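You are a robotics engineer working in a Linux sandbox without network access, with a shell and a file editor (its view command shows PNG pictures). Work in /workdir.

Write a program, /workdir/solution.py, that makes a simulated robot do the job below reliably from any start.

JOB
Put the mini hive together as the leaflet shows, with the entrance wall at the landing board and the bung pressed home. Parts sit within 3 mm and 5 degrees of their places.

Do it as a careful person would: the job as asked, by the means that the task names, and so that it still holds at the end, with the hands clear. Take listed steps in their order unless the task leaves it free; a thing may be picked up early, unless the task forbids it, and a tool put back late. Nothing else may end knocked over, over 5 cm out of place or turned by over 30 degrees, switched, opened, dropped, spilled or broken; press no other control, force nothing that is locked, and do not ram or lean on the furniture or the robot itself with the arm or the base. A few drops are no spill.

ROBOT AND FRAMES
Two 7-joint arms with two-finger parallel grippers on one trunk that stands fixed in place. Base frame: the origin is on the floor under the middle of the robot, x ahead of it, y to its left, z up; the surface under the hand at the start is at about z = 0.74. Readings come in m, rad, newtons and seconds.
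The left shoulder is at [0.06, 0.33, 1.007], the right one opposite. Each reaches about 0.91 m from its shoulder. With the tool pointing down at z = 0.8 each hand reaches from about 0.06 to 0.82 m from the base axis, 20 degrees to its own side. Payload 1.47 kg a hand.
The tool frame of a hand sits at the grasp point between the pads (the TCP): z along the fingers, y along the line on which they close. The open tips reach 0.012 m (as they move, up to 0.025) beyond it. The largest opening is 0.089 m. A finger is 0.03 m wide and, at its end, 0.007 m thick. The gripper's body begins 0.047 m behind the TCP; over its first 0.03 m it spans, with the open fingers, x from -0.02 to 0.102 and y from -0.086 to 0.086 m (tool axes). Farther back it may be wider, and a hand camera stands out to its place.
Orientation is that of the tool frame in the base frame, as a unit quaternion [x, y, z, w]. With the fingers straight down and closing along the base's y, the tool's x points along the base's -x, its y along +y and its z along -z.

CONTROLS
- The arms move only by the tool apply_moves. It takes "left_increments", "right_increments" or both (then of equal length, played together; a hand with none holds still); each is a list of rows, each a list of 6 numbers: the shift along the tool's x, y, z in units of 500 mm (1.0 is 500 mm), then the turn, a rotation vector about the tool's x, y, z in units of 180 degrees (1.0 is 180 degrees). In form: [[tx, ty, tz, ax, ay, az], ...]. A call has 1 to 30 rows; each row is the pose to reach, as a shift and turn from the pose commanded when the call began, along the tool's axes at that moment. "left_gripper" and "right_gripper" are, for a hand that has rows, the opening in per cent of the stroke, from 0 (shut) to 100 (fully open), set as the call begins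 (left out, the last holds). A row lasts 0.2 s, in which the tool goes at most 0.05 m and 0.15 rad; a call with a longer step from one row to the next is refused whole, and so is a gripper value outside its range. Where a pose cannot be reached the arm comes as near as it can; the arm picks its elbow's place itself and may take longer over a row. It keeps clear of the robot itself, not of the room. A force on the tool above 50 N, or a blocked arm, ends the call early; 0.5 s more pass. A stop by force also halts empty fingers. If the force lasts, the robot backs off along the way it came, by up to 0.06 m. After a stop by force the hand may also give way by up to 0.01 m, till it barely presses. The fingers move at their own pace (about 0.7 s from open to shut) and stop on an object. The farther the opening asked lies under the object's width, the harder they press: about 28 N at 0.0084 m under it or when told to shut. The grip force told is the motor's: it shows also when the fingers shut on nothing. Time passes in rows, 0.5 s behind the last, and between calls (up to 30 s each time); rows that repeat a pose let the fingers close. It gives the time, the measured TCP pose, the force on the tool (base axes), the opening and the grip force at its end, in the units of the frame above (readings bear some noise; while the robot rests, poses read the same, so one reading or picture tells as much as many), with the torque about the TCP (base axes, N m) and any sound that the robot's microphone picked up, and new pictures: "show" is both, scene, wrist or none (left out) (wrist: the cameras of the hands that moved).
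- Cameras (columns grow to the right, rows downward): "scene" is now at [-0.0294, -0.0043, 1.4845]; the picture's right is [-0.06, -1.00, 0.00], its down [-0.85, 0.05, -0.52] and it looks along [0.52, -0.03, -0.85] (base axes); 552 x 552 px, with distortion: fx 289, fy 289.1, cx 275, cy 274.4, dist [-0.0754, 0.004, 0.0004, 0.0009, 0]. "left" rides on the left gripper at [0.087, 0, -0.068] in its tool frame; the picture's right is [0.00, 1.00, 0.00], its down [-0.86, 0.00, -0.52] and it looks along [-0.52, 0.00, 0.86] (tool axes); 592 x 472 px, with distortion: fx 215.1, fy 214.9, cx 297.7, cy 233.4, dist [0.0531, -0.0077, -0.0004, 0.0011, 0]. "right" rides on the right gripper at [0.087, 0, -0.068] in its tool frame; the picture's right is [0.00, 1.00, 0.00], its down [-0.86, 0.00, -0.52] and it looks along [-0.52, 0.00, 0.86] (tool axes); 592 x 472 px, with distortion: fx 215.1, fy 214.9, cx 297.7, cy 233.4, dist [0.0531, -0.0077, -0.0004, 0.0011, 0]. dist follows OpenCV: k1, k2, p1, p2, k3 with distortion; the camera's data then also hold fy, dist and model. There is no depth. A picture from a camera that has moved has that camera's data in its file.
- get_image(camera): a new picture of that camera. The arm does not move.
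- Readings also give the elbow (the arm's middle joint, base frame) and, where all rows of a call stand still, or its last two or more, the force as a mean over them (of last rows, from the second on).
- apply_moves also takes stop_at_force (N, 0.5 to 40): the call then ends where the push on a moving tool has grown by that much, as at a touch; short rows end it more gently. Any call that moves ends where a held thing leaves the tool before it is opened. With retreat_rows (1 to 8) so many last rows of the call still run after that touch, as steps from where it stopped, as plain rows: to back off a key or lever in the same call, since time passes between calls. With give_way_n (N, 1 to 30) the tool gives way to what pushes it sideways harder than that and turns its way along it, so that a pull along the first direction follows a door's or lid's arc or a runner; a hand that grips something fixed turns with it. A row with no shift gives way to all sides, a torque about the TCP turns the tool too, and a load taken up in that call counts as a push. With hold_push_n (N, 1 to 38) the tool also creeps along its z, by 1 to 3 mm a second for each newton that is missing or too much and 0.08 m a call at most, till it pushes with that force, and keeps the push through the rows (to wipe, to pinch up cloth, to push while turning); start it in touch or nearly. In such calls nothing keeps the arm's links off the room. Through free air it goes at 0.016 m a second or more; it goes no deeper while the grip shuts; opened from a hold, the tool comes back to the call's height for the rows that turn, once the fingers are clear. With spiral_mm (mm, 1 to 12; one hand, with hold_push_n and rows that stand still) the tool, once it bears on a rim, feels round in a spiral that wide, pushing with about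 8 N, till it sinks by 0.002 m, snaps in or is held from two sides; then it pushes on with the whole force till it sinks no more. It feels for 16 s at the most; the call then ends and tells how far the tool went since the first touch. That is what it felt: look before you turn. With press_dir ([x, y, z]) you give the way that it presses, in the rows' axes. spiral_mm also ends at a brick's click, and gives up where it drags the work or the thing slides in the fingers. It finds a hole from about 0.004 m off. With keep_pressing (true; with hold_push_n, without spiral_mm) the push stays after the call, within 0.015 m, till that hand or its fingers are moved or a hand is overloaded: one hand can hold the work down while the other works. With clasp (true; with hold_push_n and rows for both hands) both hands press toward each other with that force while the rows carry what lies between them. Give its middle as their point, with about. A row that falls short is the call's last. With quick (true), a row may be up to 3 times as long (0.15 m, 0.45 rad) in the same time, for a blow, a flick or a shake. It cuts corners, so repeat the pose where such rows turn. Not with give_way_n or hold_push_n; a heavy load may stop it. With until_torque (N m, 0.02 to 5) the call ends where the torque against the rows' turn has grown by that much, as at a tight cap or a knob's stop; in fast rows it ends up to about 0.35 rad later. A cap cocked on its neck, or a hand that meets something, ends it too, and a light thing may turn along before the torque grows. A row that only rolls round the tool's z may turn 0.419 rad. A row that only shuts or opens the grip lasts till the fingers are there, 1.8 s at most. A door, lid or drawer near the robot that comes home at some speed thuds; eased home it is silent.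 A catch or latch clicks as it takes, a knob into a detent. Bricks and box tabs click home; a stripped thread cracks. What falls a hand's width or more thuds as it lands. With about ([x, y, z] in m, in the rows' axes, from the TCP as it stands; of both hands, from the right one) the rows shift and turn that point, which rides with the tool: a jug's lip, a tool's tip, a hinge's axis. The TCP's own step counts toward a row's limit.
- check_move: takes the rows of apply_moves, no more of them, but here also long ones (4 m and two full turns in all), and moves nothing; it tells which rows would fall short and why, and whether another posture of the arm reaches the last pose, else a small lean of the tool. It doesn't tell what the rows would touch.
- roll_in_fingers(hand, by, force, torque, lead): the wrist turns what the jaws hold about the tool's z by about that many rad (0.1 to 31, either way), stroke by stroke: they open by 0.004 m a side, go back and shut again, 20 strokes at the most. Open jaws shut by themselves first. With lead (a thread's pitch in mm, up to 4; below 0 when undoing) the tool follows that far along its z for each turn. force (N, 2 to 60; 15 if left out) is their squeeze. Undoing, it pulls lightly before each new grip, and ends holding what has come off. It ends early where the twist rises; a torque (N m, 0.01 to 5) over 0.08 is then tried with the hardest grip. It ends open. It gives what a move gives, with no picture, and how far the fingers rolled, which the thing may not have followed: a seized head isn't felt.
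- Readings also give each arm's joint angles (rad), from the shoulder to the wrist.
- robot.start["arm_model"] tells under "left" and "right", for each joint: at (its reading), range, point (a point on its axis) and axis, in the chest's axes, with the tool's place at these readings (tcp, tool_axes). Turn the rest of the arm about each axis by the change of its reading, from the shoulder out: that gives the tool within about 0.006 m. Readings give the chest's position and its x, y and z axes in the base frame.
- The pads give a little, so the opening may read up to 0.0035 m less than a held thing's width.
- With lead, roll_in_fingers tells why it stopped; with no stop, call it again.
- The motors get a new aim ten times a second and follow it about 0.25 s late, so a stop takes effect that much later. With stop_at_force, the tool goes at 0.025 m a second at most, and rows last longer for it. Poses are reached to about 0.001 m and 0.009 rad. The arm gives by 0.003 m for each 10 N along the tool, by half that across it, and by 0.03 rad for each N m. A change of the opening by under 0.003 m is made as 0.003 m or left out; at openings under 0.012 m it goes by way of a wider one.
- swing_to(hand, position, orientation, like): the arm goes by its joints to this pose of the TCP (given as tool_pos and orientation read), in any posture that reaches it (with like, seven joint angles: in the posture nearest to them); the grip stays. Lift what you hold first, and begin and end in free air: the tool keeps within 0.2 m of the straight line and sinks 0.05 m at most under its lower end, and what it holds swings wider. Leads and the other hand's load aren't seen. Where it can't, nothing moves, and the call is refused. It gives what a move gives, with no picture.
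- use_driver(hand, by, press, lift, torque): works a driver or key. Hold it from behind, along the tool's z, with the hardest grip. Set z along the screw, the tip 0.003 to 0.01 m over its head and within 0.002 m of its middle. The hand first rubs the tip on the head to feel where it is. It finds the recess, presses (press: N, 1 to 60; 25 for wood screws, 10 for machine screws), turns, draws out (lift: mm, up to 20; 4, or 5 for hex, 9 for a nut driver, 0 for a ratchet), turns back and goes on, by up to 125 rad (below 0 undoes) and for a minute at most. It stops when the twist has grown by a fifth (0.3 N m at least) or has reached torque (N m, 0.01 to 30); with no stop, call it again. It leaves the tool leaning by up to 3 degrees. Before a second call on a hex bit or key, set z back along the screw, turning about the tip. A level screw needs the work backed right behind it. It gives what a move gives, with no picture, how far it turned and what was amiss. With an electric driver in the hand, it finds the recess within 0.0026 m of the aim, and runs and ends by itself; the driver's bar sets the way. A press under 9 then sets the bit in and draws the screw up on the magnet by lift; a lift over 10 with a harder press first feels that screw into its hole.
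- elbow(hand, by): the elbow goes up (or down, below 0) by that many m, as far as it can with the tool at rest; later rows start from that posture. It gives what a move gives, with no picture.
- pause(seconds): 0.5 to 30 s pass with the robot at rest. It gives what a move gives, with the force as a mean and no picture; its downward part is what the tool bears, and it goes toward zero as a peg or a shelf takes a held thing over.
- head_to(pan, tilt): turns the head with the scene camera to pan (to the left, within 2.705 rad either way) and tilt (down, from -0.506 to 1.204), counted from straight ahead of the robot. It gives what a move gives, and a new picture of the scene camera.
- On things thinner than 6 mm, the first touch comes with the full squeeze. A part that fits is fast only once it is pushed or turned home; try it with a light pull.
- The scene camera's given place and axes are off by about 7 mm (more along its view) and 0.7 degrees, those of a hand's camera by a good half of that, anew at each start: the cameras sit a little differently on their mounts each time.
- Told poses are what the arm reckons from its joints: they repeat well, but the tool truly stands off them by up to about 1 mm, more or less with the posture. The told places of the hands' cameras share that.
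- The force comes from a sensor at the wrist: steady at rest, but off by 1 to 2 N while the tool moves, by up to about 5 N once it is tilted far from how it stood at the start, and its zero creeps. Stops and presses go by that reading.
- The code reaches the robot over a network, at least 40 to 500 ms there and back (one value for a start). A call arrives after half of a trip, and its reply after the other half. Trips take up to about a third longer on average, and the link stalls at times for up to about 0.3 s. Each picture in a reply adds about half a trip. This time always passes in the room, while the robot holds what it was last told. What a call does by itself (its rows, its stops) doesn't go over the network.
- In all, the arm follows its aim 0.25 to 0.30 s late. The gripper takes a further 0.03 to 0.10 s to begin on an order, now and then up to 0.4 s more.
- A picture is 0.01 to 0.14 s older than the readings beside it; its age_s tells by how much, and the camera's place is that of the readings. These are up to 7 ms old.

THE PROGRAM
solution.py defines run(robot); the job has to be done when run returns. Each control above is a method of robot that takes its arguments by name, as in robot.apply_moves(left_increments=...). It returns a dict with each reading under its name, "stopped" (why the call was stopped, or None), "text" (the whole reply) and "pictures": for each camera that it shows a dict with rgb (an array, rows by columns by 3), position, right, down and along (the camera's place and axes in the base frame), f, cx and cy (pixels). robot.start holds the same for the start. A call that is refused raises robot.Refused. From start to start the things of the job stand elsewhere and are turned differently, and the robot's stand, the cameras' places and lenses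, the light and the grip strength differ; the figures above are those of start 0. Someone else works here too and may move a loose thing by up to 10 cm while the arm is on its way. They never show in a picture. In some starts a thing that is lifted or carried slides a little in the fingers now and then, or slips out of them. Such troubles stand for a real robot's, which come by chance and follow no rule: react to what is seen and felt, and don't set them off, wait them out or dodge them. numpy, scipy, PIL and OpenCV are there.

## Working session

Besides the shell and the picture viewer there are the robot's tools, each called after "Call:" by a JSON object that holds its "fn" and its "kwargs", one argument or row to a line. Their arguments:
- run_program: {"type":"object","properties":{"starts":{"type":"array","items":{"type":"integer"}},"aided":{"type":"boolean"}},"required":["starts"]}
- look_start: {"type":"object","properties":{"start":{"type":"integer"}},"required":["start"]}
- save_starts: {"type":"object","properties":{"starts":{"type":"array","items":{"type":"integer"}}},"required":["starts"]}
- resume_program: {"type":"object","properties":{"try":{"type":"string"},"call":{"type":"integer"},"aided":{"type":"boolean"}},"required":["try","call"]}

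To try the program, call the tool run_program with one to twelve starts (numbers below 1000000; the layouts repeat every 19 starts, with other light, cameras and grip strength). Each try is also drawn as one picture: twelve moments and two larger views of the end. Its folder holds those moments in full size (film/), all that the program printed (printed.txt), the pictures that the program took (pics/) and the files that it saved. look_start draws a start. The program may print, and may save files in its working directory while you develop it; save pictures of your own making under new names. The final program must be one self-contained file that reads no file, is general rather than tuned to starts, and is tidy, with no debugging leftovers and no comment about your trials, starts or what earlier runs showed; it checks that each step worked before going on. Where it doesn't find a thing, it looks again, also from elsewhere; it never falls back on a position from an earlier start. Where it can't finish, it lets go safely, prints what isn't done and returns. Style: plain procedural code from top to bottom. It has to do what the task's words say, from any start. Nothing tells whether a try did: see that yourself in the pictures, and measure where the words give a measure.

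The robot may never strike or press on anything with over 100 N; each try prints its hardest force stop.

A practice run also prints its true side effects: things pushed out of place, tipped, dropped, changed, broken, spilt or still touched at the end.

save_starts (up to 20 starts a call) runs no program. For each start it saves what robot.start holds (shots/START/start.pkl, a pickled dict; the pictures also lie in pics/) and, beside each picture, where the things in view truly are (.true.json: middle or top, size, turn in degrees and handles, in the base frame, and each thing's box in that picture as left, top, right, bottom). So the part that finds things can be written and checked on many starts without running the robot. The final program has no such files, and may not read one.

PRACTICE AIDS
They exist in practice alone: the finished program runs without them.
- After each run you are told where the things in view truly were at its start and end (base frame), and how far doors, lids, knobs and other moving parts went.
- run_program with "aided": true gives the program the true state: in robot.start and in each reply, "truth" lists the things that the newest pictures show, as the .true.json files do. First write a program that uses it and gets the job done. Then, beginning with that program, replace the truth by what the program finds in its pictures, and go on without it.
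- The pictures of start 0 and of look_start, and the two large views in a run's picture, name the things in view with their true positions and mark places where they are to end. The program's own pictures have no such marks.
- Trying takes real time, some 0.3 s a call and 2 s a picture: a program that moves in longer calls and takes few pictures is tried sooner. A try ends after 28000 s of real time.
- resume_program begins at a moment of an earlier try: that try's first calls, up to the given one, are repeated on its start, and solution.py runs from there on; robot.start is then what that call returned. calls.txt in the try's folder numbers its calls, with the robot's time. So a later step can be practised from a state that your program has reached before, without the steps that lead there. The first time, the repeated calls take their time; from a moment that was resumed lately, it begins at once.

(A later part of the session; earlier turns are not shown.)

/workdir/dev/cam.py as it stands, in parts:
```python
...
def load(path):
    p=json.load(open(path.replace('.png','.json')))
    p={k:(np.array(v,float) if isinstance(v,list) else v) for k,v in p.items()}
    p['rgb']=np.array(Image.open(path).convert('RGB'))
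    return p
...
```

```bash
cd /workdir; cat src/g_look.py src/h_build.py src/z_run.py; cat dev/spy.py dev/brief.py dev/resume.py dev/sub.py
```

```text
# ---------------------------------------------------------------- looking about

# Views for the left hand, mirrored for the right: the spot on the board, the heading and the slant.
SURVEY = ((0.03, 0.05, -30, 48), (-0.06, 0.16, 0, 10), (0.02, 0.24, 35, 31), (-0.03, 0.1, 95, 20),
          (0.05, 0.05, 60, 31), (0, 0.1, 10, 31), (0.05, 0, -60, 20))


def look(job, camera):
    hands = [(gripper_solids(opening_of(job, hand)) + CAMERA_BODY * (hand != camera), tool_of(job, hand)) for hand in HANDS]
    return new_view(job["robot"].get_image(camera=camera)["pictures"][camera], camera, hands)


def look_at(job, hand, target, heading, slant):
    """A view of a point from about this heading and slant (degrees), or None if it is out of reach."""
    goals, extra = [], []
    for more_heading, more_slant, back in itertools.product((0, -25, 25, -50, 50), (0, -14, 14), (0, 0.05)):
        tool = turn(Z * (heading + more_heading) * DEG) @ turn(Y * (180 + CAMERA_SLANT - slant - more_slant) * DEG)
        sight = tool[:3, :3] @ turn(-Y * CAMERA_SLANT * DEG)[:3, 2]
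        lens = tool[:3, :3] @ CAMERA_SPOT
        height = job["world"]["things"]["board"]["pose"][2, 3] + TRAVEL_HEIGHT + lens[2] - target[2]
        tool[:3, 3] = target + sight * height / sight[2] - lens - back * X
        goals.append(tool)
        extra.append((more_heading / 20) ** 2 + (more_slant / 10) ** 2 + 20 * back)
    return look(job, hand) if travel_to_one_of(job, hand, goals, extra) else None


def borne_out(rating, least=0.55):
    return rating[0] > least and rating[1] > 8


def find_kit(job):
    """Find the work board roughly, with the head camera."""
    world = {"mount": job["world"]["mount"], "things": {"kit": {"shape": packed_kit()}}}
    poses = [shift(0.5, 0, TABLE_HEIGHT + 0.01) @ turn(Z * a * DEG) for a in range(-30, 31, 3)]
    view = new_view(job["reading"]["pictures"]["scene"], "scene")
    for pan, tilt in ((0, 1.0), (-0.3, 0.9), (0.3, 0.9), (0, 0.7)):
        if borne_out(search(world, [view], "kit", poses, grid((0.24, 0.36, 0), 0.008), doubt(10, (1, 1, 3))), 0.68):
            return world
        for hand in HANDS:
            glide(job, hand, shift(0.22, 0.47 * SIDE[hand], 1.08) @ turn(Y * np.pi))
        job["reading"] = job["robot"].head_to(pan=pan, tilt=tilt)
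        view = look(job, "scene")
    raise Mishap("the kit is not to be seen")


def survey(job):
    """Find the kit, and from several views of it how each hand's camera sits on its mount."""
    world, kit_world = job["world"], find_kit(job)
    kit, views = kit_world["things"]["kit"], []
    kit["pose"] = upright(kit["pose"], TABLE_HEIGHT + 0.01)
    world["things"]["board"] = {"shape": SHAPES["board"], "pose": kit["pose"]}
    for hand in ("right", "left"):
        take_turn(job, hand)
        side, seen = SIDE[hand], 0
        for x, y, heading, slant in SURVEY:
            view = seen < 4 and look_at(job, hand, placed(kit["pose"], np.array([x, y * side, 0.05])), heading * side, slant)
            if not view:
                continue
            known, reach = kit["pose"], 0.02 if views else 0.036
            rating = search(kit_world, [view], "kit", [known @ turn(Z * a * DEG) for a in (-2, 0, 2)], grid((reach, reach, 0.016), 0.004), doubt(10, 1.5), 3, 3)
            if borne_out(rating, 0.68):
                known = known if views else kit["pose"]
                view["own"] = np.linalg.inv(view["told"]) @ known @ np.linalg.inv(kit["pose"]) @ view["told"]
                views.append(view)
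                seen += 1
            kit["pose"] = known
        if seen < 3:
            raise Mishap(f"the {hand} hand's camera does not show the kit")
    fit(kit_world, views, {"kit": doubt(10, 1.5)}, (3, 3, 3), HANDS, [(view, doubt(0.5, 0.07)) for view in views])
    world["things"]["board"]["pose"] = board = upright(kit["pose"])
    world["things"]["hive floor"] = {"shape": SHAPES["hive floor"], "pose": board @ JIG}
    for name, (kind, holder, _) in PARTS.items():
        if holder:
            world["things"][name] = {"shape": SHAPES[kind], "pose": board @ shift(*np.array(holder) * MM)}
    for name in ("hive roof", "crown board", "cork bung"):
        world["things"][name] = {"shape": SHAPES[name], "pose": board}
        if not locate(world, views[1::2], name, board, (0.24, 0.5, 0)):
            find_again(job, name)


def locate(world, views, name, spot, reach):
    """Search the pictures for a part that lies loose within reach of a spot."""
    rest = upright(spot, world["things"]["board"]["pose"][2, 3])
    if name == "cork bung":
        poses = [rest, raised(rest, -0.01)]
        poses += [raised(rest, 0.006) @ turn(Z * a * DEG) @ turn(Y * tilt * DEG) @ shift(z=-0.0095)
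                  for tilt in (25, 50, 80) for a in range(0, 360, 45)]
        step, firm = 0.005, doubt(8, (20, 20, 1), shift(z=0.01))
    else:
        poses = [rest @ turn(Z * a * DEG) for a in range(0, 360 if len(seats_of(world, name)) == 1 else 180, 5)]
        step, firm = 0.008, doubt((8, 8, 3), (2, 2, 5))
    shifts, size = grid(reach, step), world["things"][name]["shape"]["high"][:2].min()
    for solids, pose in bodies_of(world, ("board", name)):
        shifts = shifts[gap_to(solids, placed(np.linalg.inv(pose), rest[:3, 3] + 5 * MM * Z + shifts)) > max(size - 0.01, 0.015)]
    return borne_out(search(world, views, name, poses, shifts, firm, 3))


def find_again(job, name):
    """Look for a part from several sides: around where it was, then all over the board."""
    world = job["world"]
    board, last = world["things"]["board"]["pose"], world["things"][name]["pose"]
    for spot, reach in [(last, 0.13)] + [(board @ shift(y=y), 0.24) for y in (-0.28, 0, 0.28)]:
        hand = "left" if spot[1, 3] > 0 else "right"
        take_turn(job, hand)
        set_fingers(job, hand, FULL_OPENING)
        views = [look_at(job, hand, spot[:3, 3], heading, slant) for heading, slant in ((0, 12), (-50, 28), (50, 28))]
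        if locate(world, [v for v in views if v], name, spot, (reach, reach, 0)):
            return
    world["things"][name]["pose"] = last
    raise Mishap(f"the {name} is not to be seen")


# ---------------------------------------------------------------- building

# kind: how high over its seat a part meets its guides, how low it has to be to count as in them and
# the play it has there along x and y (mm), and by how much it may sag or swivel in the grip (degrees)
FITS = {
    "entrance wall": (105, 3, (0.6, 0.8), 0.15),
    "plain long wall": (105, 3, (0.6, 0.8), 0.15),
    "short wall": (105, 3, (0.8, 0.6), 0.15),
    "entrance gate": (19, 12, (0.5, 0.8), 0.25),
    "wax frame": (15, 3, (1.0, 1.5), 0.3),
    "frame feeder": (15, 3, (1.0, 1.5), 0.3),
    "crown board": (0, 3, (2.0, 2.0), 1.0),
    "cork bung": (6, 8, (0.8, 0.8), 2.0),
    "hive roof": (21, 5, (1.5, 1.5), 0.6),
}
# Where to try, in units of that play, when a part meets the rim of its guides.
TRIALS = ((0, 0), (0, 0), (1.2, 0), (-1.2, 0), (0, 1.2), (0, -1.2), (1.2, 1.2), (-1.2, -1.2), (1.2, -1.2), (-1.2, 1.2),
          (2.4, 0), (-2.4, 0), (0, 2.4), (0, -2.4))


def still_there(job, name, views):
    """Refine a lying part's pose from these pictures; fails if it is not where it was."""
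    world, part = job["world"], job["world"]["things"][name]
    before = part["pose"]
    firm = doubt(2, (5, 5, 1), shift(z=0.01)) if name == "cork bung" else doubt((3, 3, 0.7), (0.1, 0.1, 1.5))
    if not borne_out(fit(world, views, {name: firm})[name]):
        part["pose"] = before
        raise Mishap(f"the {name} is not where it was")


def holds(job, plan):
    return -0.005 < opening_of(job, plan["hand"]) - plan["width"] < 0.003 and job["reading"][plan["hand"] + "_grasp_force"] > 5


def check_grip(job, name, plan):
    if not holds(job, plan):
        raise Mishap(f"the {name} is not between the fingers")


def take(job, name, plan):
    """Grip a part and lift it."""
    world, hand, part = job["world"], plan["hand"], job["world"]["things"][name]
    travel(job, hand, plan["entry"], plan["posture"])
    if opening_of(job, hand) < 0.08:
        set_fingers(job, hand, FULL_OPENING)
    still_there(job, name, [look(job, hand)])
    glide(job, hand, raised(part["pose"] @ plan["tool"], 0.045), opening=min(plan["width"] + 0.014, 0.086))
    still_there(job, name, [look(job, hand)])
    goal = part["pose"] @ plan["tool"]
    glide(job, hand, raised(goal, 0.045))
    if lower(job, hand, goal[2, 3], 0.005, 6):
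        raise Mishap(f"the fingers met something beside the {name}")
    # The pads centre and square a flat part, but leave it as it lies within their plane.
    keep = (1, 0, 1, 0, 1, name == "entrance gate")
    plan["tool"] = plan["tool"] @ twist_pose(twist_between(goal, tool_of(job, hand)) * keep)
    plan["origin"] = part["pose"]
    set_fingers(job, hand, 0)
    check_grip(job, name, plan)
    glide(job, hand, raised(goal, 0.02), 0.007)
    glide(job, hand, raised(goal, at_least(world, part["pose"], carry_height(name))[2, 3] - part["pose"][2, 3]), 0.03)


def view_hive(job, name, hand):
    """Pictures from the working hand and the watching one. The hive is put where they show it."""
    things, base = job["world"]["things"], "crown board" if name in ("cork bung", "hive roof") else "hive floor"
    views = [look(job, camera) for camera in (hand, OTHER[hand]) if job["post"][camera] != "parked"]
    before = things[base]["pose"]
    rating = fit(job["world"], views[:1], {base: doubt((1.5, 1.5, 1), (0.08, 0.08, 0.5))})[base]
    change = things[base]["pose"] @ np.linalg.inv(before) if borne_out(rating) and rating[1] > 40 else np.eye(4)
    things[base]["pose"] = before
    for member in ["hive floor"] + job["done"]:
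        things[member]["pose"] = change @ things[member]["pose"]
    for view in views[1:]:
        fit(job["world"], [view], {"hive floor": doubt(0.01, 0.002)}, (3, 2), drifts=[(view, doubt(1, 0.15))])
    return views


def sight(job, name, plan):
    """Find where the hive stands and how the held part sits. Returns the tool's pose on the part."""
    world, hand, part = job["world"], plan["hand"], job["world"]["things"][name]
    check_grip(job, name, plan)
    tool, sag = tool_of(job, hand), FITS[PARTS[name][0]][3]
    part["pose"] = gripped = tool @ np.linalg.inv(plan["tool"])
    views = view_hive(job, name, hand)
    slid = [tool @ turn(Y * a * DEG) @ np.linalg.inv(plan["tool"]) for a in range(-24, 25, 2)]
    shifts = grid((0.018, 0, 0.018), 0.0015) @ tool[:3, :3].T
    if_slid = search(world, views, name, slid, shifts, doubt((2, 0.4, 2), (sag, 1, sag), plan["tool"]), count=3)
    slid_pose, part["pose"] = part["pose"], gripped
    as_gripped = fit(world, views, {name: doubt(0.4, sag, plan["tool"])})[name]
    if borne_out(if_slid) and if_slid[0] > as_gripped[0] + 0.08:
        plan["tool"], part["pose"] = np.linalg.inv(slid_pose) @ tool, slid_pose
    return np.linalg.inv(part["pose"]) @ tool


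def seat_of(job, name, plan):
    return seats_of(job["world"], name)[0] @ plan["swivel"]


def sink(job, hand, bottom, mouth):
    """Lower the held part by feel, slowly where it may meet something. Returns the height that is left."""
    touched = lower(job, hand, bottom + mouth - 0.006, 0.001, 3.5)
    if not touched or tool_of(job, hand)[2, 3] < bottom + mouth - 0.004:
        for _ in range(3):
            if job["aim"][hand][2, 3] > bottom + 0.012:
                lower(job, hand, bottom + 0.005, 0.004, 9)
            elif tool_of(job, hand)[2, 3] > bottom + 0.0015:
                lower(job, hand, bottom - 0.004, 0.001, 6)
    return tool_of(job, hand)[2, 3] - bottom


def set_in(job, name, plan):
    """Carry the held part to the hive and lower it into its seat."""
    world, hand = job["world"], plan["hand"]
    mouth, caught, play, _ = FITS[PARTS[name][0]]
    mouth, size = mouth * MM, world["things"][name]["shape"]["high"]
    stand_off = shift(x=-0.015 if name == "entrance gate" else 0)
    glide(job, hand, at_least(world, seat_of(job, name, plan) @ stand_off, carry_height(name)) @ plan["tool"], 0.03)
    watch(job, OTHER[hand])
    grip = sight(job, name, plan)
    glide(job, hand, at_least(world, seat_of(job, name, plan), carry_height(name)) @ grip)
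    for trial in TRIALS:
        hover = (seat_of(job, name, plan) @ grip)[2, 3] + mouth + 0.006
        if job["aim"][hand][2, 3] > hover:
            lower(job, hand, hover, 0.005, 5)
        else:
            glide(job, hand, raised(job["aim"][hand], hover - job["aim"][hand][2, 3]), 0.008)
        grip = sight(job, name, plan)
        goal = seat_of(job, name, plan) @ shift(*np.multiply(trial, play) * MM) @ grip
        glide(job, hand, raised(goal, mouth + 0.005), 0.01)
        settle(job, hand, raised(goal, mouth + 0.005), np.linalg.inv(grip)[:3, 3], 2 * size[:2].max(), 0.4 * min(play))
        if sink(job, hand, goal[2, 3], mouth) < caught * MM:
            return
    raise Mishap(f"the {name} does not go in")


def let_go(job, plan):
    hand = plan["hand"]
    set_fingers(job, hand, plan["width"] + 0.0045)
    glide(job, hand, raised(job["aim"][hand], 0.045), 0.01)
    set_fingers(job, hand, FULL_OPENING)


def put_back(job, name, plan):
    """Set a held part down where it was taken, by feel."""
    world, hand = job["world"], plan["hand"]
    if "origin" in plan and holds(job, plan):
        goal = plan["origin"] @ plan["tool"]
        above = at_least(world, plan["origin"], carry_height(name)) @ plan["tool"]
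        if np.linalg.norm((goal - job["aim"][hand])[:2, 3]) > 0.01:
            glide(job, hand, above, 0.02, via=raised(job["aim"][hand], above[2, 3] - job["aim"][hand][2, 3]))
        for x, y in TRIALS[1:6]:
            lower(job, hand, goal[2, 3] - 0.002, 0.004, 5)
            if tool_of(job, hand)[2, 3] < goal[2, 3] + 0.004:
                break
            glide(job, hand, shift(x * MM, y * MM, tool_of(job, hand)[2, 3] + 0.005 - goal[2, 3]) @ goal)
        else:
            lower(job, hand, goal[2, 3] - 0.002, 0.004, 5)
        world["things"][name]["pose"] = plan["origin"]
    let_go(job, plan)


def is_home(job, name, plan):
    """Whether the part is seen to sit in its seat."""
    world = job["world"]
    world["things"][name]["pose"] = seat_of(job, name, plan)
    rating = fit(world, view_hive(job, name, plan["hand"]), {name: doubt(1.5, 0.7)})[name]
    return borne_out(rating) and not apart(seat_of(job, name, plan), world["things"][name]["pose"], 2.5, 3)


def press_bung(job, hand):
    """Press the bung home with the shut fingertips."""
    world = job["world"]
    top = seats_of(world, "cork bung")[0] @ shift(z=0.019)
    tips = [top @ pinch(0 * Z, turn(Z * k * 30 * DEG)[:3, 0], 0, 0) for k in range(12)]
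    glide(job, hand, at_least(world, job["aim"][hand], TRAVEL_HEIGHT), opening=0)
    if not travel_to_one_of(job, hand, [at_least(world, tip, TRAVEL_HEIGHT) for tip in tips], np.zeros(12)):
        raise Mishap("the bung is out of reach")
    lower(job, hand, tips[0][2, 3] + 0.012, 0.005, 6) or lower(job, hand, tips[0][2, 3] - 0.003, 0.002, 6)
    move(job, hand, [job["aim"][hand]] * 20, hold_push_n=38)
    glide(job, hand, raised(job["aim"][hand], 0.05), 0.01)
    set_fingers(job, hand, FULL_OPENING)


def make_plan(job, name):
    """Plan for the hand on the part's side, or for the other one where that is awkward."""
    things = job["world"]["things"]
    near = "left" if twist_between(things["hive floor"]["pose"], things[name]["pose"])[1] > 0 else "right"
    far = OTHER[near]
    for hand, wait, limit in ((near, watch, 8), (far, park, 8), (near, park, np.inf), (far, park, np.inf)):
        take_turn(job, hand, wait)
        plan = plan_part(job, name, hand)
        if plan and plan["cost"] < limit:
            return plan
    raise Mishap(f"the {name} is out of reach")


def install(job, name):
    for _ in range(4):
        plan = make_plan(job, name)
        try:
            take(job, name, plan)
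            set_in(job, name, plan)
        except Mishap:
            put_back(job, name, plan)
            find_again(job, name)
            continue
        let_go(job, plan)
        if name == "cork bung":
            press_bung(job, plan["hand"])
        home = is_home(job, name, plan)
        rise(job, plan["hand"])
        return home
    raise Mishap(f"the {name} could not be put in")


def run(robot):
    start = robot.start
    chest = shift(*start["chest position"])
    chest[:3, :3] = Rotation.from_matrix(np.array(start["chest axes"]).T).as_matrix()
    job = {"robot": robot, "reading": start, "arms": start["arm_model"], "chest": chest, "post": dict.fromkeys(HANDS), "done": [], "snapped": False,
           "world": {"things": {}, "mount": {camera: np.eye(4) for camera in HANDS + ("scene",)}}}
    job["aim"] = {hand: tool_of(job, hand) for hand in HANDS}
    try:
        survey(job)
        for name in PARTS:
            if not install(job, name):
                print("not home", name)
            job["done"].append(name)
        for hand in HANDS:
            park(job, hand)
    except Mishap as mishap:
        print("Not done:", mishap)


# ======== DEV ONLY ========
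import pickle as _pk, time as _tm, os as _os, traceback as _tb
_L = open("log.txt", "w"); _S = {"calls": 0, "job": None, "truth": None, "t": 0, "depth": 0}; _REC = []
def _log(*a): print("%4d %5.0f" % (_S["calls"], _S["t"]), *a, file=_L, flush=True)
def _tw(a, b):
    t = twist_between(a, b); return "[%.1f %.1f %.1f | %.2f %.2f %.2f]" % (*(t[:3] / MM), *(t[3:] / DEG))
class _Spy:
    def __init__(s, r): s._r = r; s.start = r.start; s.Refused = r.Refused
    def __getattr__(s, k):
        f = getattr(s._r, k)
        def g(**kw):
            _S["calls"] += 1; r = f(**kw); _S["t"] = r.get("t", _S["t"])
            if r.get("truth"): _S["truth"] = r["truth"]
            if k == "swing_to": _log("   swing", kw["hand"])
            if r.get("stopped") and "as much as was asked" not in r["stopped"]: _log("   STOP", k, r["stopped"])
            for ln in r.get("text", "").split("\n"):
                if any(w in ln for w in ("sound", "heard", "reach", "click", "thud", "slid", "slip")): _log("   TEXT", ln[:200])
            return r
        return g
def _wrap(name, after):
    f = globals()[name]
    def g(*a, **k):
        pre = after(None, None, *a, **k) if getattr(after, "pre", 0) else None
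        r = f(*a, **k); after(r, pre or {}, *a, **k); return r
    globals()[name] = g
_fit, _search, _look, _run = fit, search, look, run
def look(job, camera):
    v = _look(job, camera); v["call"] = _S["calls"]; _S["job"] = job; return v
def _rec(world, views, names):
    _REC.append({"poses": {n: t["pose"].copy() for n, t in world["things"].items()}, "mount": dict(world["mount"]), "names": list(names), "truth": _S["truth"], "plan": _S.get("plan"),
                 "views": [{k: v.get(k) for k in ("call", "camera", "own", "blockers")} for v in views]})
def fit(world, views, doubts, *a, **k):
    b = {n: world["things"][n]["pose"] for n in doubts}; r = _fit(world, views, doubts, *a, **k)
    if not _S["depth"]:
        _rec(world, views, doubts)
        for n in doubts: _log("   fit#%d" % (len(_REC) - 1), n, "q%.2f n%d" % r[n], _tw(b[n], world["things"][n]["pose"]))
        for v, _ in k.get("drifts", ()): _log("   own", _tw(np.eye(4), v["own"]))
    return r
def search(world, views, name, *a, **k):
    t = _tm.time(); _S["depth"] += 1; r = _search(world, views, name, *a, **k); _S["depth"] -= 1; _rec(world, views, [name]); p = world["things"][name]["pose"]
    _log("   search#%d" % (len(_REC) - 1), name, "q%.2f n%d" % r, (p[:3, 3] * 1e3).round(1), "yaw %.1f tilt %.1f" % (np.degrees(np.arctan2(p[1, 0], p[0, 0])), np.degrees(np.arccos(min(1, p[2, 2])))), "%.1fs" % (_tm.time() - t))
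    return r
def _a_lower(r, pre, job, hand, height, step, force):
    rd = job["reading"]; _log("   lower", "TOUCH" if r else "free", "left %.1f" % ((tool_of(job, hand)[2, 3] - height) / MM), "step %.0f" % (step / MM), "F", rd[hand + "_wrist_force"], "M", rd[hand + "_moment"])
_wrap("lower", _a_lower)
def _a_fing(r, pre, job, hand, o):
    if o < 0.088: _log("   fingers %.1f -> %.1f" % (o / MM, opening_of(job, hand) / MM), "F", job["reading"][hand + "_wrist_force"])
_wrap("set_fingers", _a_fing)
def _a_plan(r, pre, job, name, hand):
    if r is None: return _log("PLAN", name, hand, None)
    T = job["world"]["things"][name]["pose"] @ r["tool"]
    _log("PLAN", name, r["hand"], "cost %.1f lean %.0f" % (r["cost"], np.degrees(np.arccos(np.clip(-T[2, 2], -1, 1)))), "x", T[:3, 0].round(1), "tcp", (r["tool"][:3, 3] / MM).round())
_wrap("plan_part", _a_plan)
def _a_sight(r, pre, job, name, plan):
    if "_t" not in plan: plan["_t"] = pre["t"]
    _log("   off seat", _tw(seat_of(job, name, plan), job["world"]["things"][name]["pose"]), "" if pre["t"] is plan["tool"] else "SLID " + _tw(pre["t"], plan["tool"]))
_a_sight0 = _a_sight
def _a_sight(r, pre, job, name, plan):
    if pre is None: _S["plan"] = {"grip": plan["tool"].copy(), "tool": tool_of(job, plan["hand"])}
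    return {"t": plan["tool"]} if pre is None else _a_sight0(r, pre, job, name, plan)
_a_sight.pre = 1
def _a_watch(r, pre, job, hand):
    if _S.get("w") != (hand, job["post"][hand]): _log("WATCH", hand, job["post"][hand], _tw(job["world"]["things"]["hive floor"]["pose"], job["aim"][hand] @ shift(*CAMERA_SPOT)), np.round(job["reading"][hand + "_joint angles"], 1))
    _S["w"] = (hand, job["post"][hand])
_wrap("watch", _a_watch)
_M = Mishap
class Mishap(_M):
    def __init__(s, *a): _M.__init__(s, *a); _log("MISHAP", *a)
_wrap("sight", _a_sight)
def _a_home(r, pre, job, name, *a):
    _log("HOME" if r else "NOT HOME", name, _tw(seats_of(job["world"], name)[0], job["world"]["things"][name]["pose"]))
_wrap("is_home", _a_home)
def _a_survey(r, pre, job):
    for c in HANDS: _log("mount", c, _tw(np.eye(4), job["world"]["mount"][c]))
    _log("board", _tw(np.eye(4), job["world"]["things"]["board"]["pose"]))
_wrap("survey", _a_survey)
_install, _survey = install, survey
_STATE = None
#STATE#
def install(job, name):
    if _STATE and name in _STATE["done"]: return True
    st = {k: v for k, v in job.items() if k not in ("robot", "reading", "world")}
    st["poses"] = {n: t["pose"] for n, t in job["world"]["things"].items()}; st["mount"] = job["world"]["mount"]; st["call"] = _S["calls"]
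    st["start"] = {k: v for k, v in job["robot"].start.items() if k not in ("pictures", "truth")}
    _pk.dump(st, open("state_%d.pkl" % list(PARTS).index(name), "wb")); _log("==== STATE", list(PARTS).index(name), name)
    return _install(job, name)
def survey(job):
    if not _STATE: return _survey(job)
    job["world"]["things"] = {n: {"shape": SHAPES[PARTS[n][0] if n in PARTS else n], "pose": p} for n, p in _STATE["poses"].items()}
    job["world"]["mount"] = _STATE["mount"]; job["aim"] = _STATE["aim"]; job["post"] = _STATE["post"]; _S["calls"] = _STATE["call"]
def run(robot):
    spy = _Spy(robot)
    if _STATE: spy.start = {**_STATE["start"], **robot.start}
    t = _tm.time()
    try: _run(spy)
    finally:
        _log("real %.0f s, cpu %.0f s" % (_tm.time() - t, _tm.process_time())); _pk.dump(_REC, open("rec.pkl", "wb"))
import sys,re,glob
for d in sorted(sum((glob.glob(f'/workdir/runs/{a}*') for a in sys.argv[1:]),[])):
    L=open(d+'/log.txt').read().split('\n'); out=[]; cur=None
    for l in L:
        b=l[11:].strip()
        if b.startswith('==== STATE'): cur={'n':b.split()[2],'tr':-1,'x':[],'p':''}; out.append(cur); continue
        if cur is None:
            if b.startswith(('MISHAP','STOP')): print('   ',b)
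            continue
        if b.startswith('PLAN'):
            m=re.search(r'(left|right) cost ([\d.]+) lean (\d+)',b); cur['p']+=(m[1][0].upper()+m[3]) if m else '-'
        if b.startswith('off seat'): cur['tr']+=1
        if 'SLID' in b: cur['x'].append(b[b.index('SLID'):])
        if b.startswith(('MISHAP','STOP','NOT HOME')): cur['x'].append(b[:90])
        if b.startswith('TEXT'): cur['x'].append('reach' if 'reach' in b else b[5:40])
    print(d.split('/')[-1],L[-2][:60])
    print('   ',' '.join('%s:%s%s%s'%(c['n'],c['p'],'' if c['tr']==1 else 'x%d'%c['tr'],'' if not c['x'] else '{'+'; '.join(dict.fromkeys(c['x']))+'}') for c in out))
import sys,base64,pickle,subprocess
subprocess.run(['/workdir/dev/build.sh'])
raw=open(f'/workdir/runs/{sys.argv[1]}/state_{sys.argv[2]}.pkl','rb').read()
s=open('/workdir/solution.py').read().replace('#STATE#','import base64 as _b\n_STATE = _pk.loads(_b.b64decode(%r))'%base64.b64encode(raw))
open('/workdir/solution.py','w').write(s); print('call',pickle.loads(raw)['call'])
def sub(path, pairs):
    path='/workdir/'+path; s=open(path).read()
    for a,b in pairs:
        assert s.count(a)==1,(path,a[:60],s.count(a))
        s=s.replace(a,b)
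    open(path,'w').write(s)
```

```bash
cd /workdir; ls runs/014_start5 | head -40; cat runs/014_start5/printed.txt; python3 dev/brief.py 014; grep -n "roof" runs/014_start*/log.txt | grep -i "home"; python3 - <<'E'
import json,glob
f=sorted(glob.glob('/workdir/shots/5/pics/*scene*.true.json'))[0]
for t in json.load(open(f)) if isinstance(json.load(open(f)),list) else json.load(open(f)).items(): print(t)
E
```

```text
calls.txt
film
film.png
log.txt
pics
printed.txt
rec.pkl
solution.py
state_0.pkl
state_1.pkl
state_10.pkl
state_11.pkl
state_12.pkl
state_2.pkl
state_3.pkl
state_4.pkl
state_5.pkl
state_6.pkl
state_7.pkl
state_8.pkl
state_9.pkl
not home hive roof
014_start0  442   701 real 805 s, cpu 73 s
    0:L0 1:L0 2:L0 3:L0 4:L22 5:L12 6:L12 7:L12 8:L0 9:L0 10:R12 11:-L3R0R0{MISHAP the cork bung is not where it was; MISHAP the cork bung is not between the fingers; SLID [-7.0 0.1 -2.5 | 0.43 15.84 -0.17]; heard: snap} 12:R0
014_start10  437   668 real 791 s, cpu 67 s
    0:L24 1:L51R34 2:-R34 3:L24 4:L22x2 5:L24 6:L34 7:L43 8:L43R0 9:L58R0 10:R0 11:R0{heard: snap} 12:R1
014_start14  438   650 real 779 s, cpu 68 s
    0:L24 1:L58-L58 2:L43 3:L12 4:L22x2 5:L24 6:L24 7:L24 8:L34 9:L43 10:R0R1{MISHAP the crown board is not where it was} 11:R2{heard: snap} 12:R12
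014_start2  450   617 real 767 s, cpu 68 s
    0:L0 1:L12 2:L12 3:L0x4 4:L22 5:L0{SLID [-0.4 -1.3 1.4 | -0.46 0.41 0.01]} 6:L0 7:L0 8:L0 9:L12 10:R0 11:R9{heard: snap} 12:R1
014_start5  411   620 real 754 s, cpu 61 s
    0:L12 1:L43 2:L34{SLID [1.6 -1.2 -4.6 | -0.10 0.64 -0.02]} 3:L12 4:L22 5:L12 6:L12 7:L24 8:L24 9:L34 10:R0{SLID [2.0 0.4 -0.2 | -0.73 0.32 -0.25]} 11:R2{heard: snap} 12:R1{NOT HOME hive roof [-0.2 -1.1 2.3 | 0.26 0.19 179.69]}
014_start8  416   580 real 711 s, cpu 63 s
    0:L0 1:L24 2:L34 3:L0 4:L22x3 5:L0 6:L12 7:L12 8:L24 9:L24 10:R0 11:R0{heard: snap} 12:R1
runs/014_start0/log.txt:400: 440   694 HOME hive roof [-0.4 -0.1 2.0 | 0.12 0.23 0.23]
runs/014_start10/log.txt:405: 435   661 HOME hive roof [0.2 0.8 2.2 | 0.05 0.10 -0.01]
runs/014_start14/log.txt:402: 435   641 HOME hive roof [0.4 -0.7 2.0 | -0.07 -0.19 0.14]
runs/014_start2/log.txt:406: 447   610 HOME hive roof [0.2 -0.2 1.8 | -0.04 -0.32 0.04]
runs/014_start5/log.txt:383: 409   611 NOT HOME hive roof [-0.2 -1.1 2.3 | 0.26 0.19 179.69]
runs/014_start8/log.txt:396: 414   573 HOME hive roof [-0.0 -0.5 2.4 | -0.15 -0.03 179.99]
('time_s', 0.0)
('things', [{'name': 'entrance wall', 'centre': [0.624, 0.135, 0.802], 'size': [0.171, 0.018, 0.105], 'yaw': -90.0, 'tilt': 0, 'foot_top_z': [0.75, 0.855], 'box': [180, 237, 232, 265]}, {'name': 'short wall', 'centre': [0.66, 0.313, 0.802], 'size': [0.01, 0.111, 0.105], 'yaw': -90.0, 'tilt': 0, 'foot_top_z': [0.75, 0.855], 'box': [145, 241, 162, 270]}, {'name': 'plain long wall', 'centre': [0.696, 0.135, 0.802], 'size': [0.171, 0.018, 0.105], 'yaw': 90.0, 'tilt': 0, 'foot_top_z': [0.75, 0.855], 'box': [177, 221, 231, 244]}, {'name': 'short wall', 'centre': [0.66, 0.261, 0.802], 'size': [0.01, 0.111, 0.105], 'yaw': -90.0, 'tilt': 0, 'foot_top_z': [0.75, 0.855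], 'box': [161, 238, 175, 268]}, {'name': 'wax frame', 'centre': [0.475, 0.305, 0.797], 'size': [0.02, 0.112, 0.094], 'yaw': -90.0, 'tilt': 0, 'foot_top_z': [0.75, 0.844], 'box': [139, 270, 160, 315]}, {'name': 'wax frame', 'centre': [0.475, 0.249, 0.797], 'size': [0.02, 0.112, 0.094], 'yaw': -90.0, 'tilt': 0, 'foot_top_z': [0.75, 0.844], 'box': [158, 268, 176, 312]}, {'name': 'wax frame', 'centre': [0.475, 0.193, 0.797], 'size': [0.02, 0.112, 0.094], 'yaw': -90.0, 'tilt': 0, 'foot_top_z': [0.75, 0.844], 'box': [178, 266, 194, 310]}, {'name': 'wax frame', 'centre': [0.475, 0.137, 0.797], 'size': [0.02, 0.112, 0.094], 'yaw': -90.0, 'tilt': 0, 'foot_top_z': [0.75, 0.844], 'box': [198, 264, 211, 308]}, {'name': 'frame feeder', 'centre': [0.475, 0.081, 0.797], 'size': [0.022, 0.112, 0.094], 'yaw': -90.0, 'tilt': 0, 'foot_top_z': [0.75, 0.844], 'box': [217, 262, 229, 306]}, {'name': 'entrance gate', 'centre': [0.445, -0.06, 0.77], 'size': [0.07, 0.004, 0.04], 'yaw': -90.0, 'tilt': 0, 'foot_top_z': [0.75, 0.79], 'box': [258, 288, 280, 297]}, {'name': 'crown board', 'centre': [0.473, -0.39, 0.761], 'size': [0.204, 0.144, 0.022], 'yaw': -90.0, 'tilt': 0, 'foot_top_z': [0.75, 0.772], 'box': [330, 257, 402, 299]}, {'name': 'hive roof', 'centre': [0.66, -0.39, 0.791], 'size': [0.236, 0.17, 0.082], 'yaw': -90.0, 'tilt': 0, 'foot_top_z': [0.75, 0.832], 'box': [314, 212, 389, 258]}, {'name': 'cork bung', 'centre': [0.399, -0.201, 0.759], 'size': [0.036, 0.036, 0.019], 'yaw': -39.0, 'tilt': 0, 'foot_top_z': [0.75, 0.769], 'box': [310, 296, 322, 307]}, {'name': 'mini hive work board', 'centre': [0.57, -0.1, 0.753], 'size': [0.88, 0.36, 0.026], 'yaw': -90.0, 'tilt': 0, 'foot_top_z': [0.74, 0.766], 'box': [141, 227, 415, 328]}, {'name': 'hive floor', 'centre': [0.621, -0.1, 0.813], 'size':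 [0.208, 0.186, 0.127], 'yaw': -90.0, 'tilt': 0, 'foot_top_z': [0.75, 0.877], 'box': [239, 212, 309, 274]}])
```

```bash
cd /workdir; sed -n '/STATE 11/,$p' runs/014_start0/log.txt | cut -c1-170; sed -n '/STATE 10/,/STATE 11/p' runs/014_start14/log.txt | cut -c1-170 | head -30
```

```text
 336   526 ==== STATE 11 cork bung
 336   526 PLAN cork bung right None
 338   532 PLAN cork bung left cost 3.0 lean 3 x [ 1.  -0.2  0.1] tcp [ 7. -1. 38.]
 341   541    fit#157 cork bung q0.58 n46 [-1.2 0.1 -0.2 | 0.83 1.54 -0.01]
 343   543    fit#158 cork bung q0.51 n81 [0.4 0.1 -0.4 | -0.31 -2.81 -0.01]
 343   543 MISHAP the cork bung is not where it was
 344   544    fingers 40.5 -> 40.7 F [0.1, -0.2, 0.3]
 350   558    swing right
 355   565    search#159 cork bung q0.57 n117 [ 232.1 -176.5  746.4] yaw -135.2 tilt 13.8 1.5s
 357   572    fingers 0.0 -> 0.0 F [-1.2, 0.1, 1.8]
 357   572 PLAN cork bung right cost 4.1 lean 0 x [-0.7 -0.7  0. ] tcp [ 5.  0. 39.]
 359   574    fit#160 cork bung q0.58 n40 [-1.1 -0.6 0.1 | -0.53 1.58 -0.01]
 361   576    fit#161 cork bung q0.56 n74 [-0.7 1.1 -0.2 | 1.04 3.58 0.03]
 363   580    lower free left -0.0 step 5 F [-0.3, 0.6, 0.4] M [-0.09, -0.05, -0.02]
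 364   581    fingers 0.0 -> 21.1 F [-5.1, -2.0, 6.7]
 364   581 MISHAP the cork bung is not between the fingers
 365   583    fingers 40.5 -> 40.0 F [-0.5, 0.2, 0.4]
 377   601    search#162 cork bung q0.66 n116 [ 232.1 -177.4  744.8] yaw 135.4 tilt 16.0 2.3s
 379   608    fingers 0.0 -> 0.0 F [-1.2, 0.0, 1.6]
 379   608 PLAN cork bung right cost 5.8 lean 0 x [-0.9  0.4  0. ] tcp [ 4.  1. 40.]
 380   610    swing right
 381   610    fit#163 cork bung q0.70 n36 [0.3 -0.1 -0.1 | 0.19 -0.29 -0.01]
 383   612    fit#164 cork bung q0.63 n71 [-1.8 -0.6 0.3 | -4.40 8.41 0.02]
 385   616    lower free left 0.0 step 5 F [-0.6, 0.6, 0.6] M [-0.08, -0.08, -0.01]
 386   618    fingers 0.0 -> 35.6 F [-0.5, 0.2, 0.8]
 392   625    fit#165 crown board q0.70 n262 [-0.0 -0.5 -0.1 | -0.02 0.02 -0.03]
 392   625    fit#166 hive floor q0.89 n217 [-0.0 0.0 -0.0 | -0.00 0.00 -0.00]
 392   625    own [0.2 0.4 0.8 | -0.15 0.04 0.03]
 392   625    search#167 cork bung q0.56 n109 [494.5 -48.  919.4] yaw 149.0 tilt 15.7 0.5s
 392   625    fit#168 cork bung q0.46 n110 [-1.0 -0.1 -0.0 | -0.21 1.24 -0.20]
 392   625    off seat [-3.3 -1.9 40.1 | -5.73 14.57 -0.30] SLID [-7.0 0.1 -2.5 | 0.43 15.84 -0.17]
 394   629    lower free left 0.0 step 5 F [-0.9, 0.9, 0.5] M [-0.12, -0.16, 0.06]
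 396   629    fit#169 crown board q0.64 n262 [0.2 0.1 -0.0 | -0.08 -0.01 0.01]
 396   629    fit#170 hive floor q0.89 n216 [-0.0 0.0 -0.0 | 0.00 -0.00 0.00]
 396   629    own [0.5 0.5 0.9 | -0.14 0.05 -0.01]
 396   629    search#171 cork bung q0.52 n102 [492.6 -47.6 894.3] yaw 149.5 tilt 15.8 0.4s
 396   629    fit#172 cork bung q0.54 n113 [0.1 0.4 0.2 | 0.42 -0.03 0.04]
 396   629    off seat [0.9 0.9 12.3 | 0.42 -0.41 0.02] 
 399   635    lower TOUCH left 3.5 step 1 F [-0.9, 0.6, 1.4] M [-0.1, -0.21, 0.04]
 400   636    fingers 40.5 -> 40.5 F [-0.5, 0.9, 1.1]
 405   646    lower free left 0.3 step 5 F [-0.5, 0.3, 0.8] M [-0.04, -0.07, 0.0]
 406   648    lower TOUCH left 9.0 step 2 F [-0.6, 0.3, 1.7] M [-0.03, -0.06, -0.01]
 407   653    TEXT heard: snap
 412   657    fit#173 crown board q0.67 n324 [0.9 1.4 -0.0 | 0.21 -0.04 0.03]
 412   657    fit#174 hive floor q0.91 n216 [-0.0 -0.0 -0.0 | -0.00 0.00 0.00]
 412   657    own [0.9 0.9 0.6 | -0.19 0.09 0.14]
 412   657    fit#175 cork bung q0.71 n81 [-0.1 -2.1 0.2 | 0.37 0.29 -0.01]
 412   657 HOME cork bung [0.2 0.3 0.2 | -0.27 0.88 149.95]
 412   657 ==== STATE 12 hive roof
 412   657 PLAN hive roof right cost 0.6 lean 0 x [-0.  1. -0.] tcp [ 0.  0. 92.]
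 414   661    fit#176 hive roof q0.91 n235 [1.0 -0.5 -0.2 | 0.07 0.18 -0.14]
 416   662    fit#177 hive roof q0.86 n303 [-0.0 0.0 0.1 | 0.03 0.10 -0.01]
 418   666    lower free left 0.1 step 5 F [-0.6, 0.4, 1.1] M [-0.06, -0.09, 0.0]
 419   667    fingers 0.0 -> 16.0 F [0.7, 0.5, 0.7]
 424   673    fit#178 crown board q0.00 n0 [0.0 0.0 0.0 | -0.00 -0.00 -0.00]
 424   673    fit#179 hive floor q0.90 n217 [-0.0 -0.0 -0.0 | 0.00 0.00 0.00]
 424   673    own [1.0 0.7 0.6 | -0.20 0.08 0.15]
 424   673    search#180 hive roof q0.73 n436 [491.6 -43.4 919. ] yaw 0.1 tilt 0.2 0.7s
 424   673    fit#181 hive roof q0.67 n434 [-0.5 0.7 -0.0 | 0.11 0.11 -0.10]
 424   673    off seat [0.1 0.9 55.0 | 0.14 0.03 -0.11] 
 426   677    lower free left -0.8 step 5 F [-0.7, 0.6, -2.9] M [-0.08, -0.09, -0.01]
 428   677    fit#182 crown board q0.00 n0 [0.0 0.0 0.0 | -0.00 -0.00 -0.00]
 428   677    fit#183 hive floor q0.90 n216 [-0.0 -0.0 -0.0 | -0.00 0.00 0.00]
 428   677    own [1.0 0.8 0.6 | -0.18 0.09 0.14]
 428   677    search#184 hive roof q0.75 n441 [491.9 -44.3 890.2] yaw 0.0 tilt 0.1 0.8s
 428   677    fit#185 hive roof q0.69 n437 [-0.6 0.9 -0.0 | 0.10 0.28 -0.19]
 428   677    off seat [0.2 0.5 26.2 | 0.13 0.21 -0.20] 
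 432   685    lower free left 0.6 step 1 F [-0.1, 0.9, -2.6] M [-0.13, -0.01, -0.01]
 433   686    lower free left 0.6 step 4 F [-1.1, 0.0, -3.1] M [-0.02, -0.08, -0.03]
 434   688    lower TOUCH left 6.8 step 1 F [0.0, 0.2, -1.2] M [0.09, 0.09, -0.03]
 435   690    lower TOUCH left 6.8 step 1 F [-0.1, -0.1, -0.8] M [0.01, 0.07, -0.02]
 436   691    fingers 20.5 -> 20.9 F [0.0, 0.7, 0.6]
 440   694    fit#186 crown board q0.00 n0 [0.0 0.0 0.0 | -0.00 -0.00 -0.00]
 440   694    fit#187 hive floor q0.90 n178 [-0.0 -0.0 -0.0 | -0.00 -0.00 0.00]
 440   694    own [1.0 1.0 0.7 | -0.16 0.08 0.14]
 440   694    fit#188 hive roof q0.76 n524 [-0.4 -0.1 2.0 | 0.12 0.23 0.23]
 440   694 HOME hive roof [-0.4 -0.1 2.0 | 0.12 0.23 0.23]
 442   701 real 805 s, cpu 73 s
 322   474 ==== STATE 10 crown board
 324   482    fingers 0.0 -> 0.0 F [0.5, -0.4, 0.3]
 324   482 WATCH left watching [-217.0 275.8 300.0 | 26.06 134.04 -41.78] [-0.8 -0.3  1.   2.2  1.3  0.8  2.2]
 324   482 PLAN crown board right cost 1.5 lean 0 x [ 1. -0. -0.] tcp [ 0. 50. 34.]
 327   489    fit#147 crown board q0.84 n219 [-0.9 0.1 0.0 | 0.01 -0.02 0.17]
 329   491    fit#148 crown board q0.28 n391 [-1.3 1.1 0.9 | -0.02 -0.01 -0.04]
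 329   491 MISHAP the crown board is not where it was
 330   492    fingers 18.5 -> 18.7 F [0.2, 0.2, -0.3]
 339   514    swing right
 341   520    swing right
 342   520    search#149 crown board q0.84 n569 [ 533.6 -446.3  748.8] yaw -179.1 tilt 0.7 1.4s
 345   526    fingers 0.0 -> 0.0 F [0.5, -0.3, 0.2]
 345   526 PLAN crown board right cost 1.4 lean 1 x [1. 0. 0.] tcp [ 0. 50. 34.]
 347   531    fit#150 crown board q0.81 n217 [0.1 -0.1 0.2 | -0.00 -0.05 -0.13]
 349   533    fit#151 crown board q0.69 n366 [0.3 0.0 0.0 | 0.06 -0.07 0.03]
 351   536    lower free left 0.0 step 5 F [-0.5, 0.6, 1.5] M [-0.01, 0.0, -0.01]
 352   537    fingers 0.0 -> 14.1 F [-0.4, -0.4, 0.8]
 357   543    fit#152 hive floor q0.48 n173 [1.2 0.3 0.4 | -0.00 -0.07 -0.35]
 357   543    fit#153 hive floor q0.75 n247 [0.0 0.0 0.0 | 0.00 0.00 -0.00]
 357   543    own [-0.1 -0.5 -0.1 | -0.05 0.07 -0.02]
 357   543    search#154 crown board q0.67 n601 [688.2 -99.7 896.4] yaw -179.1 tilt 0.9 0.8s
 357   543    fit#155 crown board q0.67 n608 [0.2 0.6 0.1 | 0.29 -0.74 0.49]
 357   543    off seat [-0.3 1.5 19.4 | 0.26 -0.78 0.79] 
 359   546    lower free left 0.5 step 5 F [-0.2, 0.0, -1.5] M [-0.07, -0.02, 0.0]
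 361   546    fit#156 hive floor q0.50 n123 [0.7 0.2 0.2 | -0.01 -0.07 -0.66]
 361   546    fit#157 hive floor q0.75 n228 [0.0 -0.0 0.0 | 0.00 0.00 -0.00]
 361   546    own [0.0 -0.2 -0.2 | -0.05 0.04 -0.01]
 361   546    search#158 crown board q0.67 n604 [687.8 -98.5 883.1] yaw 179.9 tilt 0.1 0.7s
 361   546    fit#159 crown board q0.66 n611 [0.5 0.7 -0.1 | 0.53 -0.77 0.32]
 361   546    off seat [-0.3 0.5 6.4 | 0.04 -0.01 -0.30] 
```

```bash
cd /workdir; for s in 0 2 5 8 10 14; do echo "== $s"; grep -E "(fit|search)#[0-9]+ cork" runs/014_start$s/log.txt | cut -c12-110; done; python3 - <<'E'
import json,glob
for s in range(19):
    for f in sorted(glob.glob(f'/workdir/shots/{s}/pics/*scene*.true.json'))[:1]:
        T=json.load(open(f))['things']
        b=[t for t in T if 'board' in t['name'] and 'work' in t['name']][0]
        for t in T:
            if t['name']=='cork bung': print(s,[round(a-c,3) for a,c in zip(t['centre'],b['centre'][:2]+[0.75])],t['tilt'],t['foot_top_z'])
E
```

```text
== 0
   search#12 cork bung q0.52 n166 [ 237.2 -179.8  746.1] yaw -179.9 tilt 26.5 5.5s
   search#13 cork bung q0.62 n115 [ 233.1 -179.4  745.3] yaw 179.8 tilt 12.0 1.4s
   fit#157 cork bung q0.58 n46 [-1.2 0.1 -0.2 | 0.83 1.54 -0.01]
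   fit#158 cork bung q0.51 n81 [0.4 0.1 -0.4 | -0.31 -2.81 -0.01]
   search#159 cork bung q0.57 n117 [ 232.1 -176.5  746.4] yaw -135.2 tilt 13.8 1.5s
   fit#160 cork bung q0.58 n40 [-1.1 -0.6 0.1 | -0.53 1.58 -0.01]
   fit#161 cork bung q0.56 n74 [-0.7 1.1 -0.2 | 1.04 3.58 0.03]
   search#162 cork bung q0.66 n116 [ 232.1 -177.4  744.8] yaw 135.4 tilt 16.0 2.3s
   fit#163 cork bung q0.70 n36 [0.3 -0.1 -0.1 | 0.19 -0.29 -0.01]
   fit#164 cork bung q0.63 n71 [-1.8 -0.6 0.3 | -4.40 8.41 0.02]
   search#167 cork bung q0.56 n109 [494.5 -48.  919.4] yaw 149.0 tilt 15.7 0.5s
   fit#168 cork bung q0.46 n110 [-1.0 -0.1 -0.0 | -0.21 1.24 -0.20]
   search#171 cork bung q0.52 n102 [492.6 -47.6 894.3] yaw 149.5 tilt 15.8 0.4s
   fit#172 cork bung q0.54 n113 [0.1 0.4 0.2 | 0.42 -0.03 0.04]
   fit#175 cork bung q0.71 n81 [-0.1 -2.1 0.2 | 0.37 0.29 -0.01]
== 2
   search#12 cork bung q0.48 n118 [ 306.5 -159.6  734.7] yaw -0.0 tilt 4.9 12.6s
   search#13 cork bung q0.72 n113 [ 309.1 -167.6  751.1] yaw -0.0 tilt 9.4 1.1s
   fit#169 cork bung q0.73 n44 [0.3 0.5 0.5 | 1.26 1.63 0.01]
   fit#170 cork bung q0.75 n74 [-1.8 0.4 -0.1 | 0.63 5.17 0.01]
   search#173 cork bung q0.63 n95 [538.  -51.5 919.4] yaw -0.2 tilt 8.1 0.5s
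   fit#174 cork bung q0.77 n100 [-1.2 -1.0 -0.4 | -1.80 2.13 -0.13]
   search#177 cork bung q0.72 n103 [541.1 -45.4 888. ] yaw 0.3 tilt 2.7 0.5s
   fit#178 cork bung q0.75 n101 [-1.0 -0.5 -0.2 | -1.45 1.60 0.10]
   fit#181 cork bung q0.74 n78 [1.7 1.0 -0.0 | 0.07 -0.00 -0.01]
== 5
   search#13 cork bung q0.75 n164 [ 398.  -201.4  749.7] yaw -0.0 tilt 1.8 12.9s
   fit#157 cork bung q0.59 n46 [-0.4 0.6 -0.1 | -0.28 1.34 0.01]
   fit#158 cork bung q0.75 n80 [-0.5 0.7 0.5 | 1.46 -1.90 0.00]
   search#161 cork bung q0.78 n112 [639.3 -98.6 918.7] yaw 0.4 tilt 0.8 0.7s
   fit#162 cork bung q0.76 n112 [-0.7 -1.2 -0.3 | -1.24 -0.24 -0.03]
   search#165 cork bung q0.57 n110 [641.4 -98.  892.2] yaw 0.3 tilt 5.0 0.6s
   fit#166 cork bung q0.71 n112 [-0.6 -0.7 0.2 | -0.90 -0.38 -0.28]
   fit#169 cork bung q0.66 n82 [2.1 1.0 -0.8 | -0.02 0.19 -0.02]
== 8
   search#13 cork bung q0.78 n167 [ 389.5 -284.7  750.9] yaw -0.1 tilt 0.3 5.6s
   fit#165 cork bung q0.72 n44 [-0.7 0.9 0.8 | 0.15 0.09 -0.00]
   fit#166 cork bung q0.76 n77 [-0.3 0.2 -0.7 | 0.05 1.10 -0.01]
   search#169 cork bung q0.78 n105 [ 538.1 -151.   919. ] yaw 0.3 tilt 0.8 0.7s
   fit#170 cork bung q0.78 n105 [-0.7 -1.1 -0.1 | -0.80 -0.08 0.02]
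   search#173 cork bung q0.62 n105 [ 539.4 -150.1  891.1] yaw 0.3 tilt 2.8 0.6s
   fit#174 cork bung q0.70 n105 [-0.8 -0.7 0.1 | -0.73 -0.15 -0.11]
   fit#177 cork bung q0.69 n97 [1.6 1.0 -0.1 | 0.14 0.58 -0.02]
== 10
   search#12 cork bung q0.69 n175 [ 380.7 -304.2  745.1] yaw 135.8 tilt 27.7 13.1s
   fit#160 cork bung q0.71 n42 [0.7 -1.2 -0.6 | -0.46 -0.08 0.01]
   fit#161 cork bung q0.75 n66 [0.7 0.5 0.1 | 0.32 -0.45 0.02]
   search#164 cork bung q0.65 n119 [ 643.1 -199.   921.2] yaw 89.3 tilt 1.4 0.6s
   fit#165 cork bung q0.67 n120 [0.2 -0.6 0.9 | -0.23 0.54 -0.70]
   search#168 cork bung q0.43 n123 [ 645.4 -203.8  901.5] yaw 89.9 tilt 18.1 0.7s
   fit#169 cork bung q0.67 n118 [-0.0 -0.9 0.9 | -0.68 0.78 -0.52]
   fit#172 cork bung q0.73 n87 [-0.7 -1.7 -0.4 | 0.11 0.07 0.01]
== 14
   search#12 cork bung q0.77 n125 [ 515.6 -249.8  750.8] yaw 135.4 tilt 1.9 13.1s
   fit#163 cork bung q0.74 n44 [-1.1 -0.3 -0.1 | -0.42 -1.01 -0.00]
   fit#164 cork bung q0.80 n77 [1.0 1.1 -0.7 | 2.16 -0.97 -0.01]
   search#167 cork bung q0.78 n116 [689.6 -98.7 918.3] yaw 119.5 tilt 1.1 0.6s
   fit#168 cork bung q0.79 n115 [-0.2 -0.5 -0.1 | -0.42 0.43 0.01]
   search#171 cork bung q0.55 n115 [683.6 -92.6 884.3] yaw 119.1 tilt 4.5 0.4s
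   fit#172 cork bung q0.77 n115 [0.2 -0.8 0.2 | -0.50 0.21 0.05]
   fit#175 cork bung q0.71 n81 [-0.9 -1.4 -0.6 | 0.24 -0.10 0.01]
0 [-0.187, -0.129, 0.006] 55 [0.73, 0.782]
1 [-0.151, -0.087, 0.009] 0 [0.75, 0.769]
2 [-0.163, -0.118, 0.009] 0 [0.75, 0.769]
3 [-0.089, -0.101, 0.009] 0 [0.75, 0.769]
4 [-0.095, -0.096, 0.009] 0 [0.75, 0.769]
5 [-0.171, -0.101, 0.009] 0 [0.75, 0.769]
6 [-0.132, -0.143, 0.009] 0 [0.75, 0.769]
7 [-0.198, -0.064, -0.001] 0 [0.74, 0.759]
8 [-0.08, -0.133, 0.009] 0 [0.75, 0.769]
9 [-0.194, -0.077, 0.001] 7 [0.739, 0.763]
10 [-0.193, -0.104, 0.004] 28 [0.735, 0.772]
11 [-0.171, -0.141, 0.009] 0 [0.75, 0.769]
12 [-0.087, -0.115, 0.009] 0 [0.75, 0.769]
13 [-0.17, -0.083, 0.009] 0 [0.75, 0.769]
14 [-0.105, -0.151, 0.009] 0 [0.75, 0.769]
15 [-0.089, -0.057, 0.009] 0 [0.75, 0.769]
16 [-0.191, -0.073, 0.004] 36 [0.732, 0.777]
17 [-0.094, -0.1, 0.009] 0 [0.75, 0.769]
18 [-0.174, -0.072, 0.009] 0 [0.75, 0.769]
```

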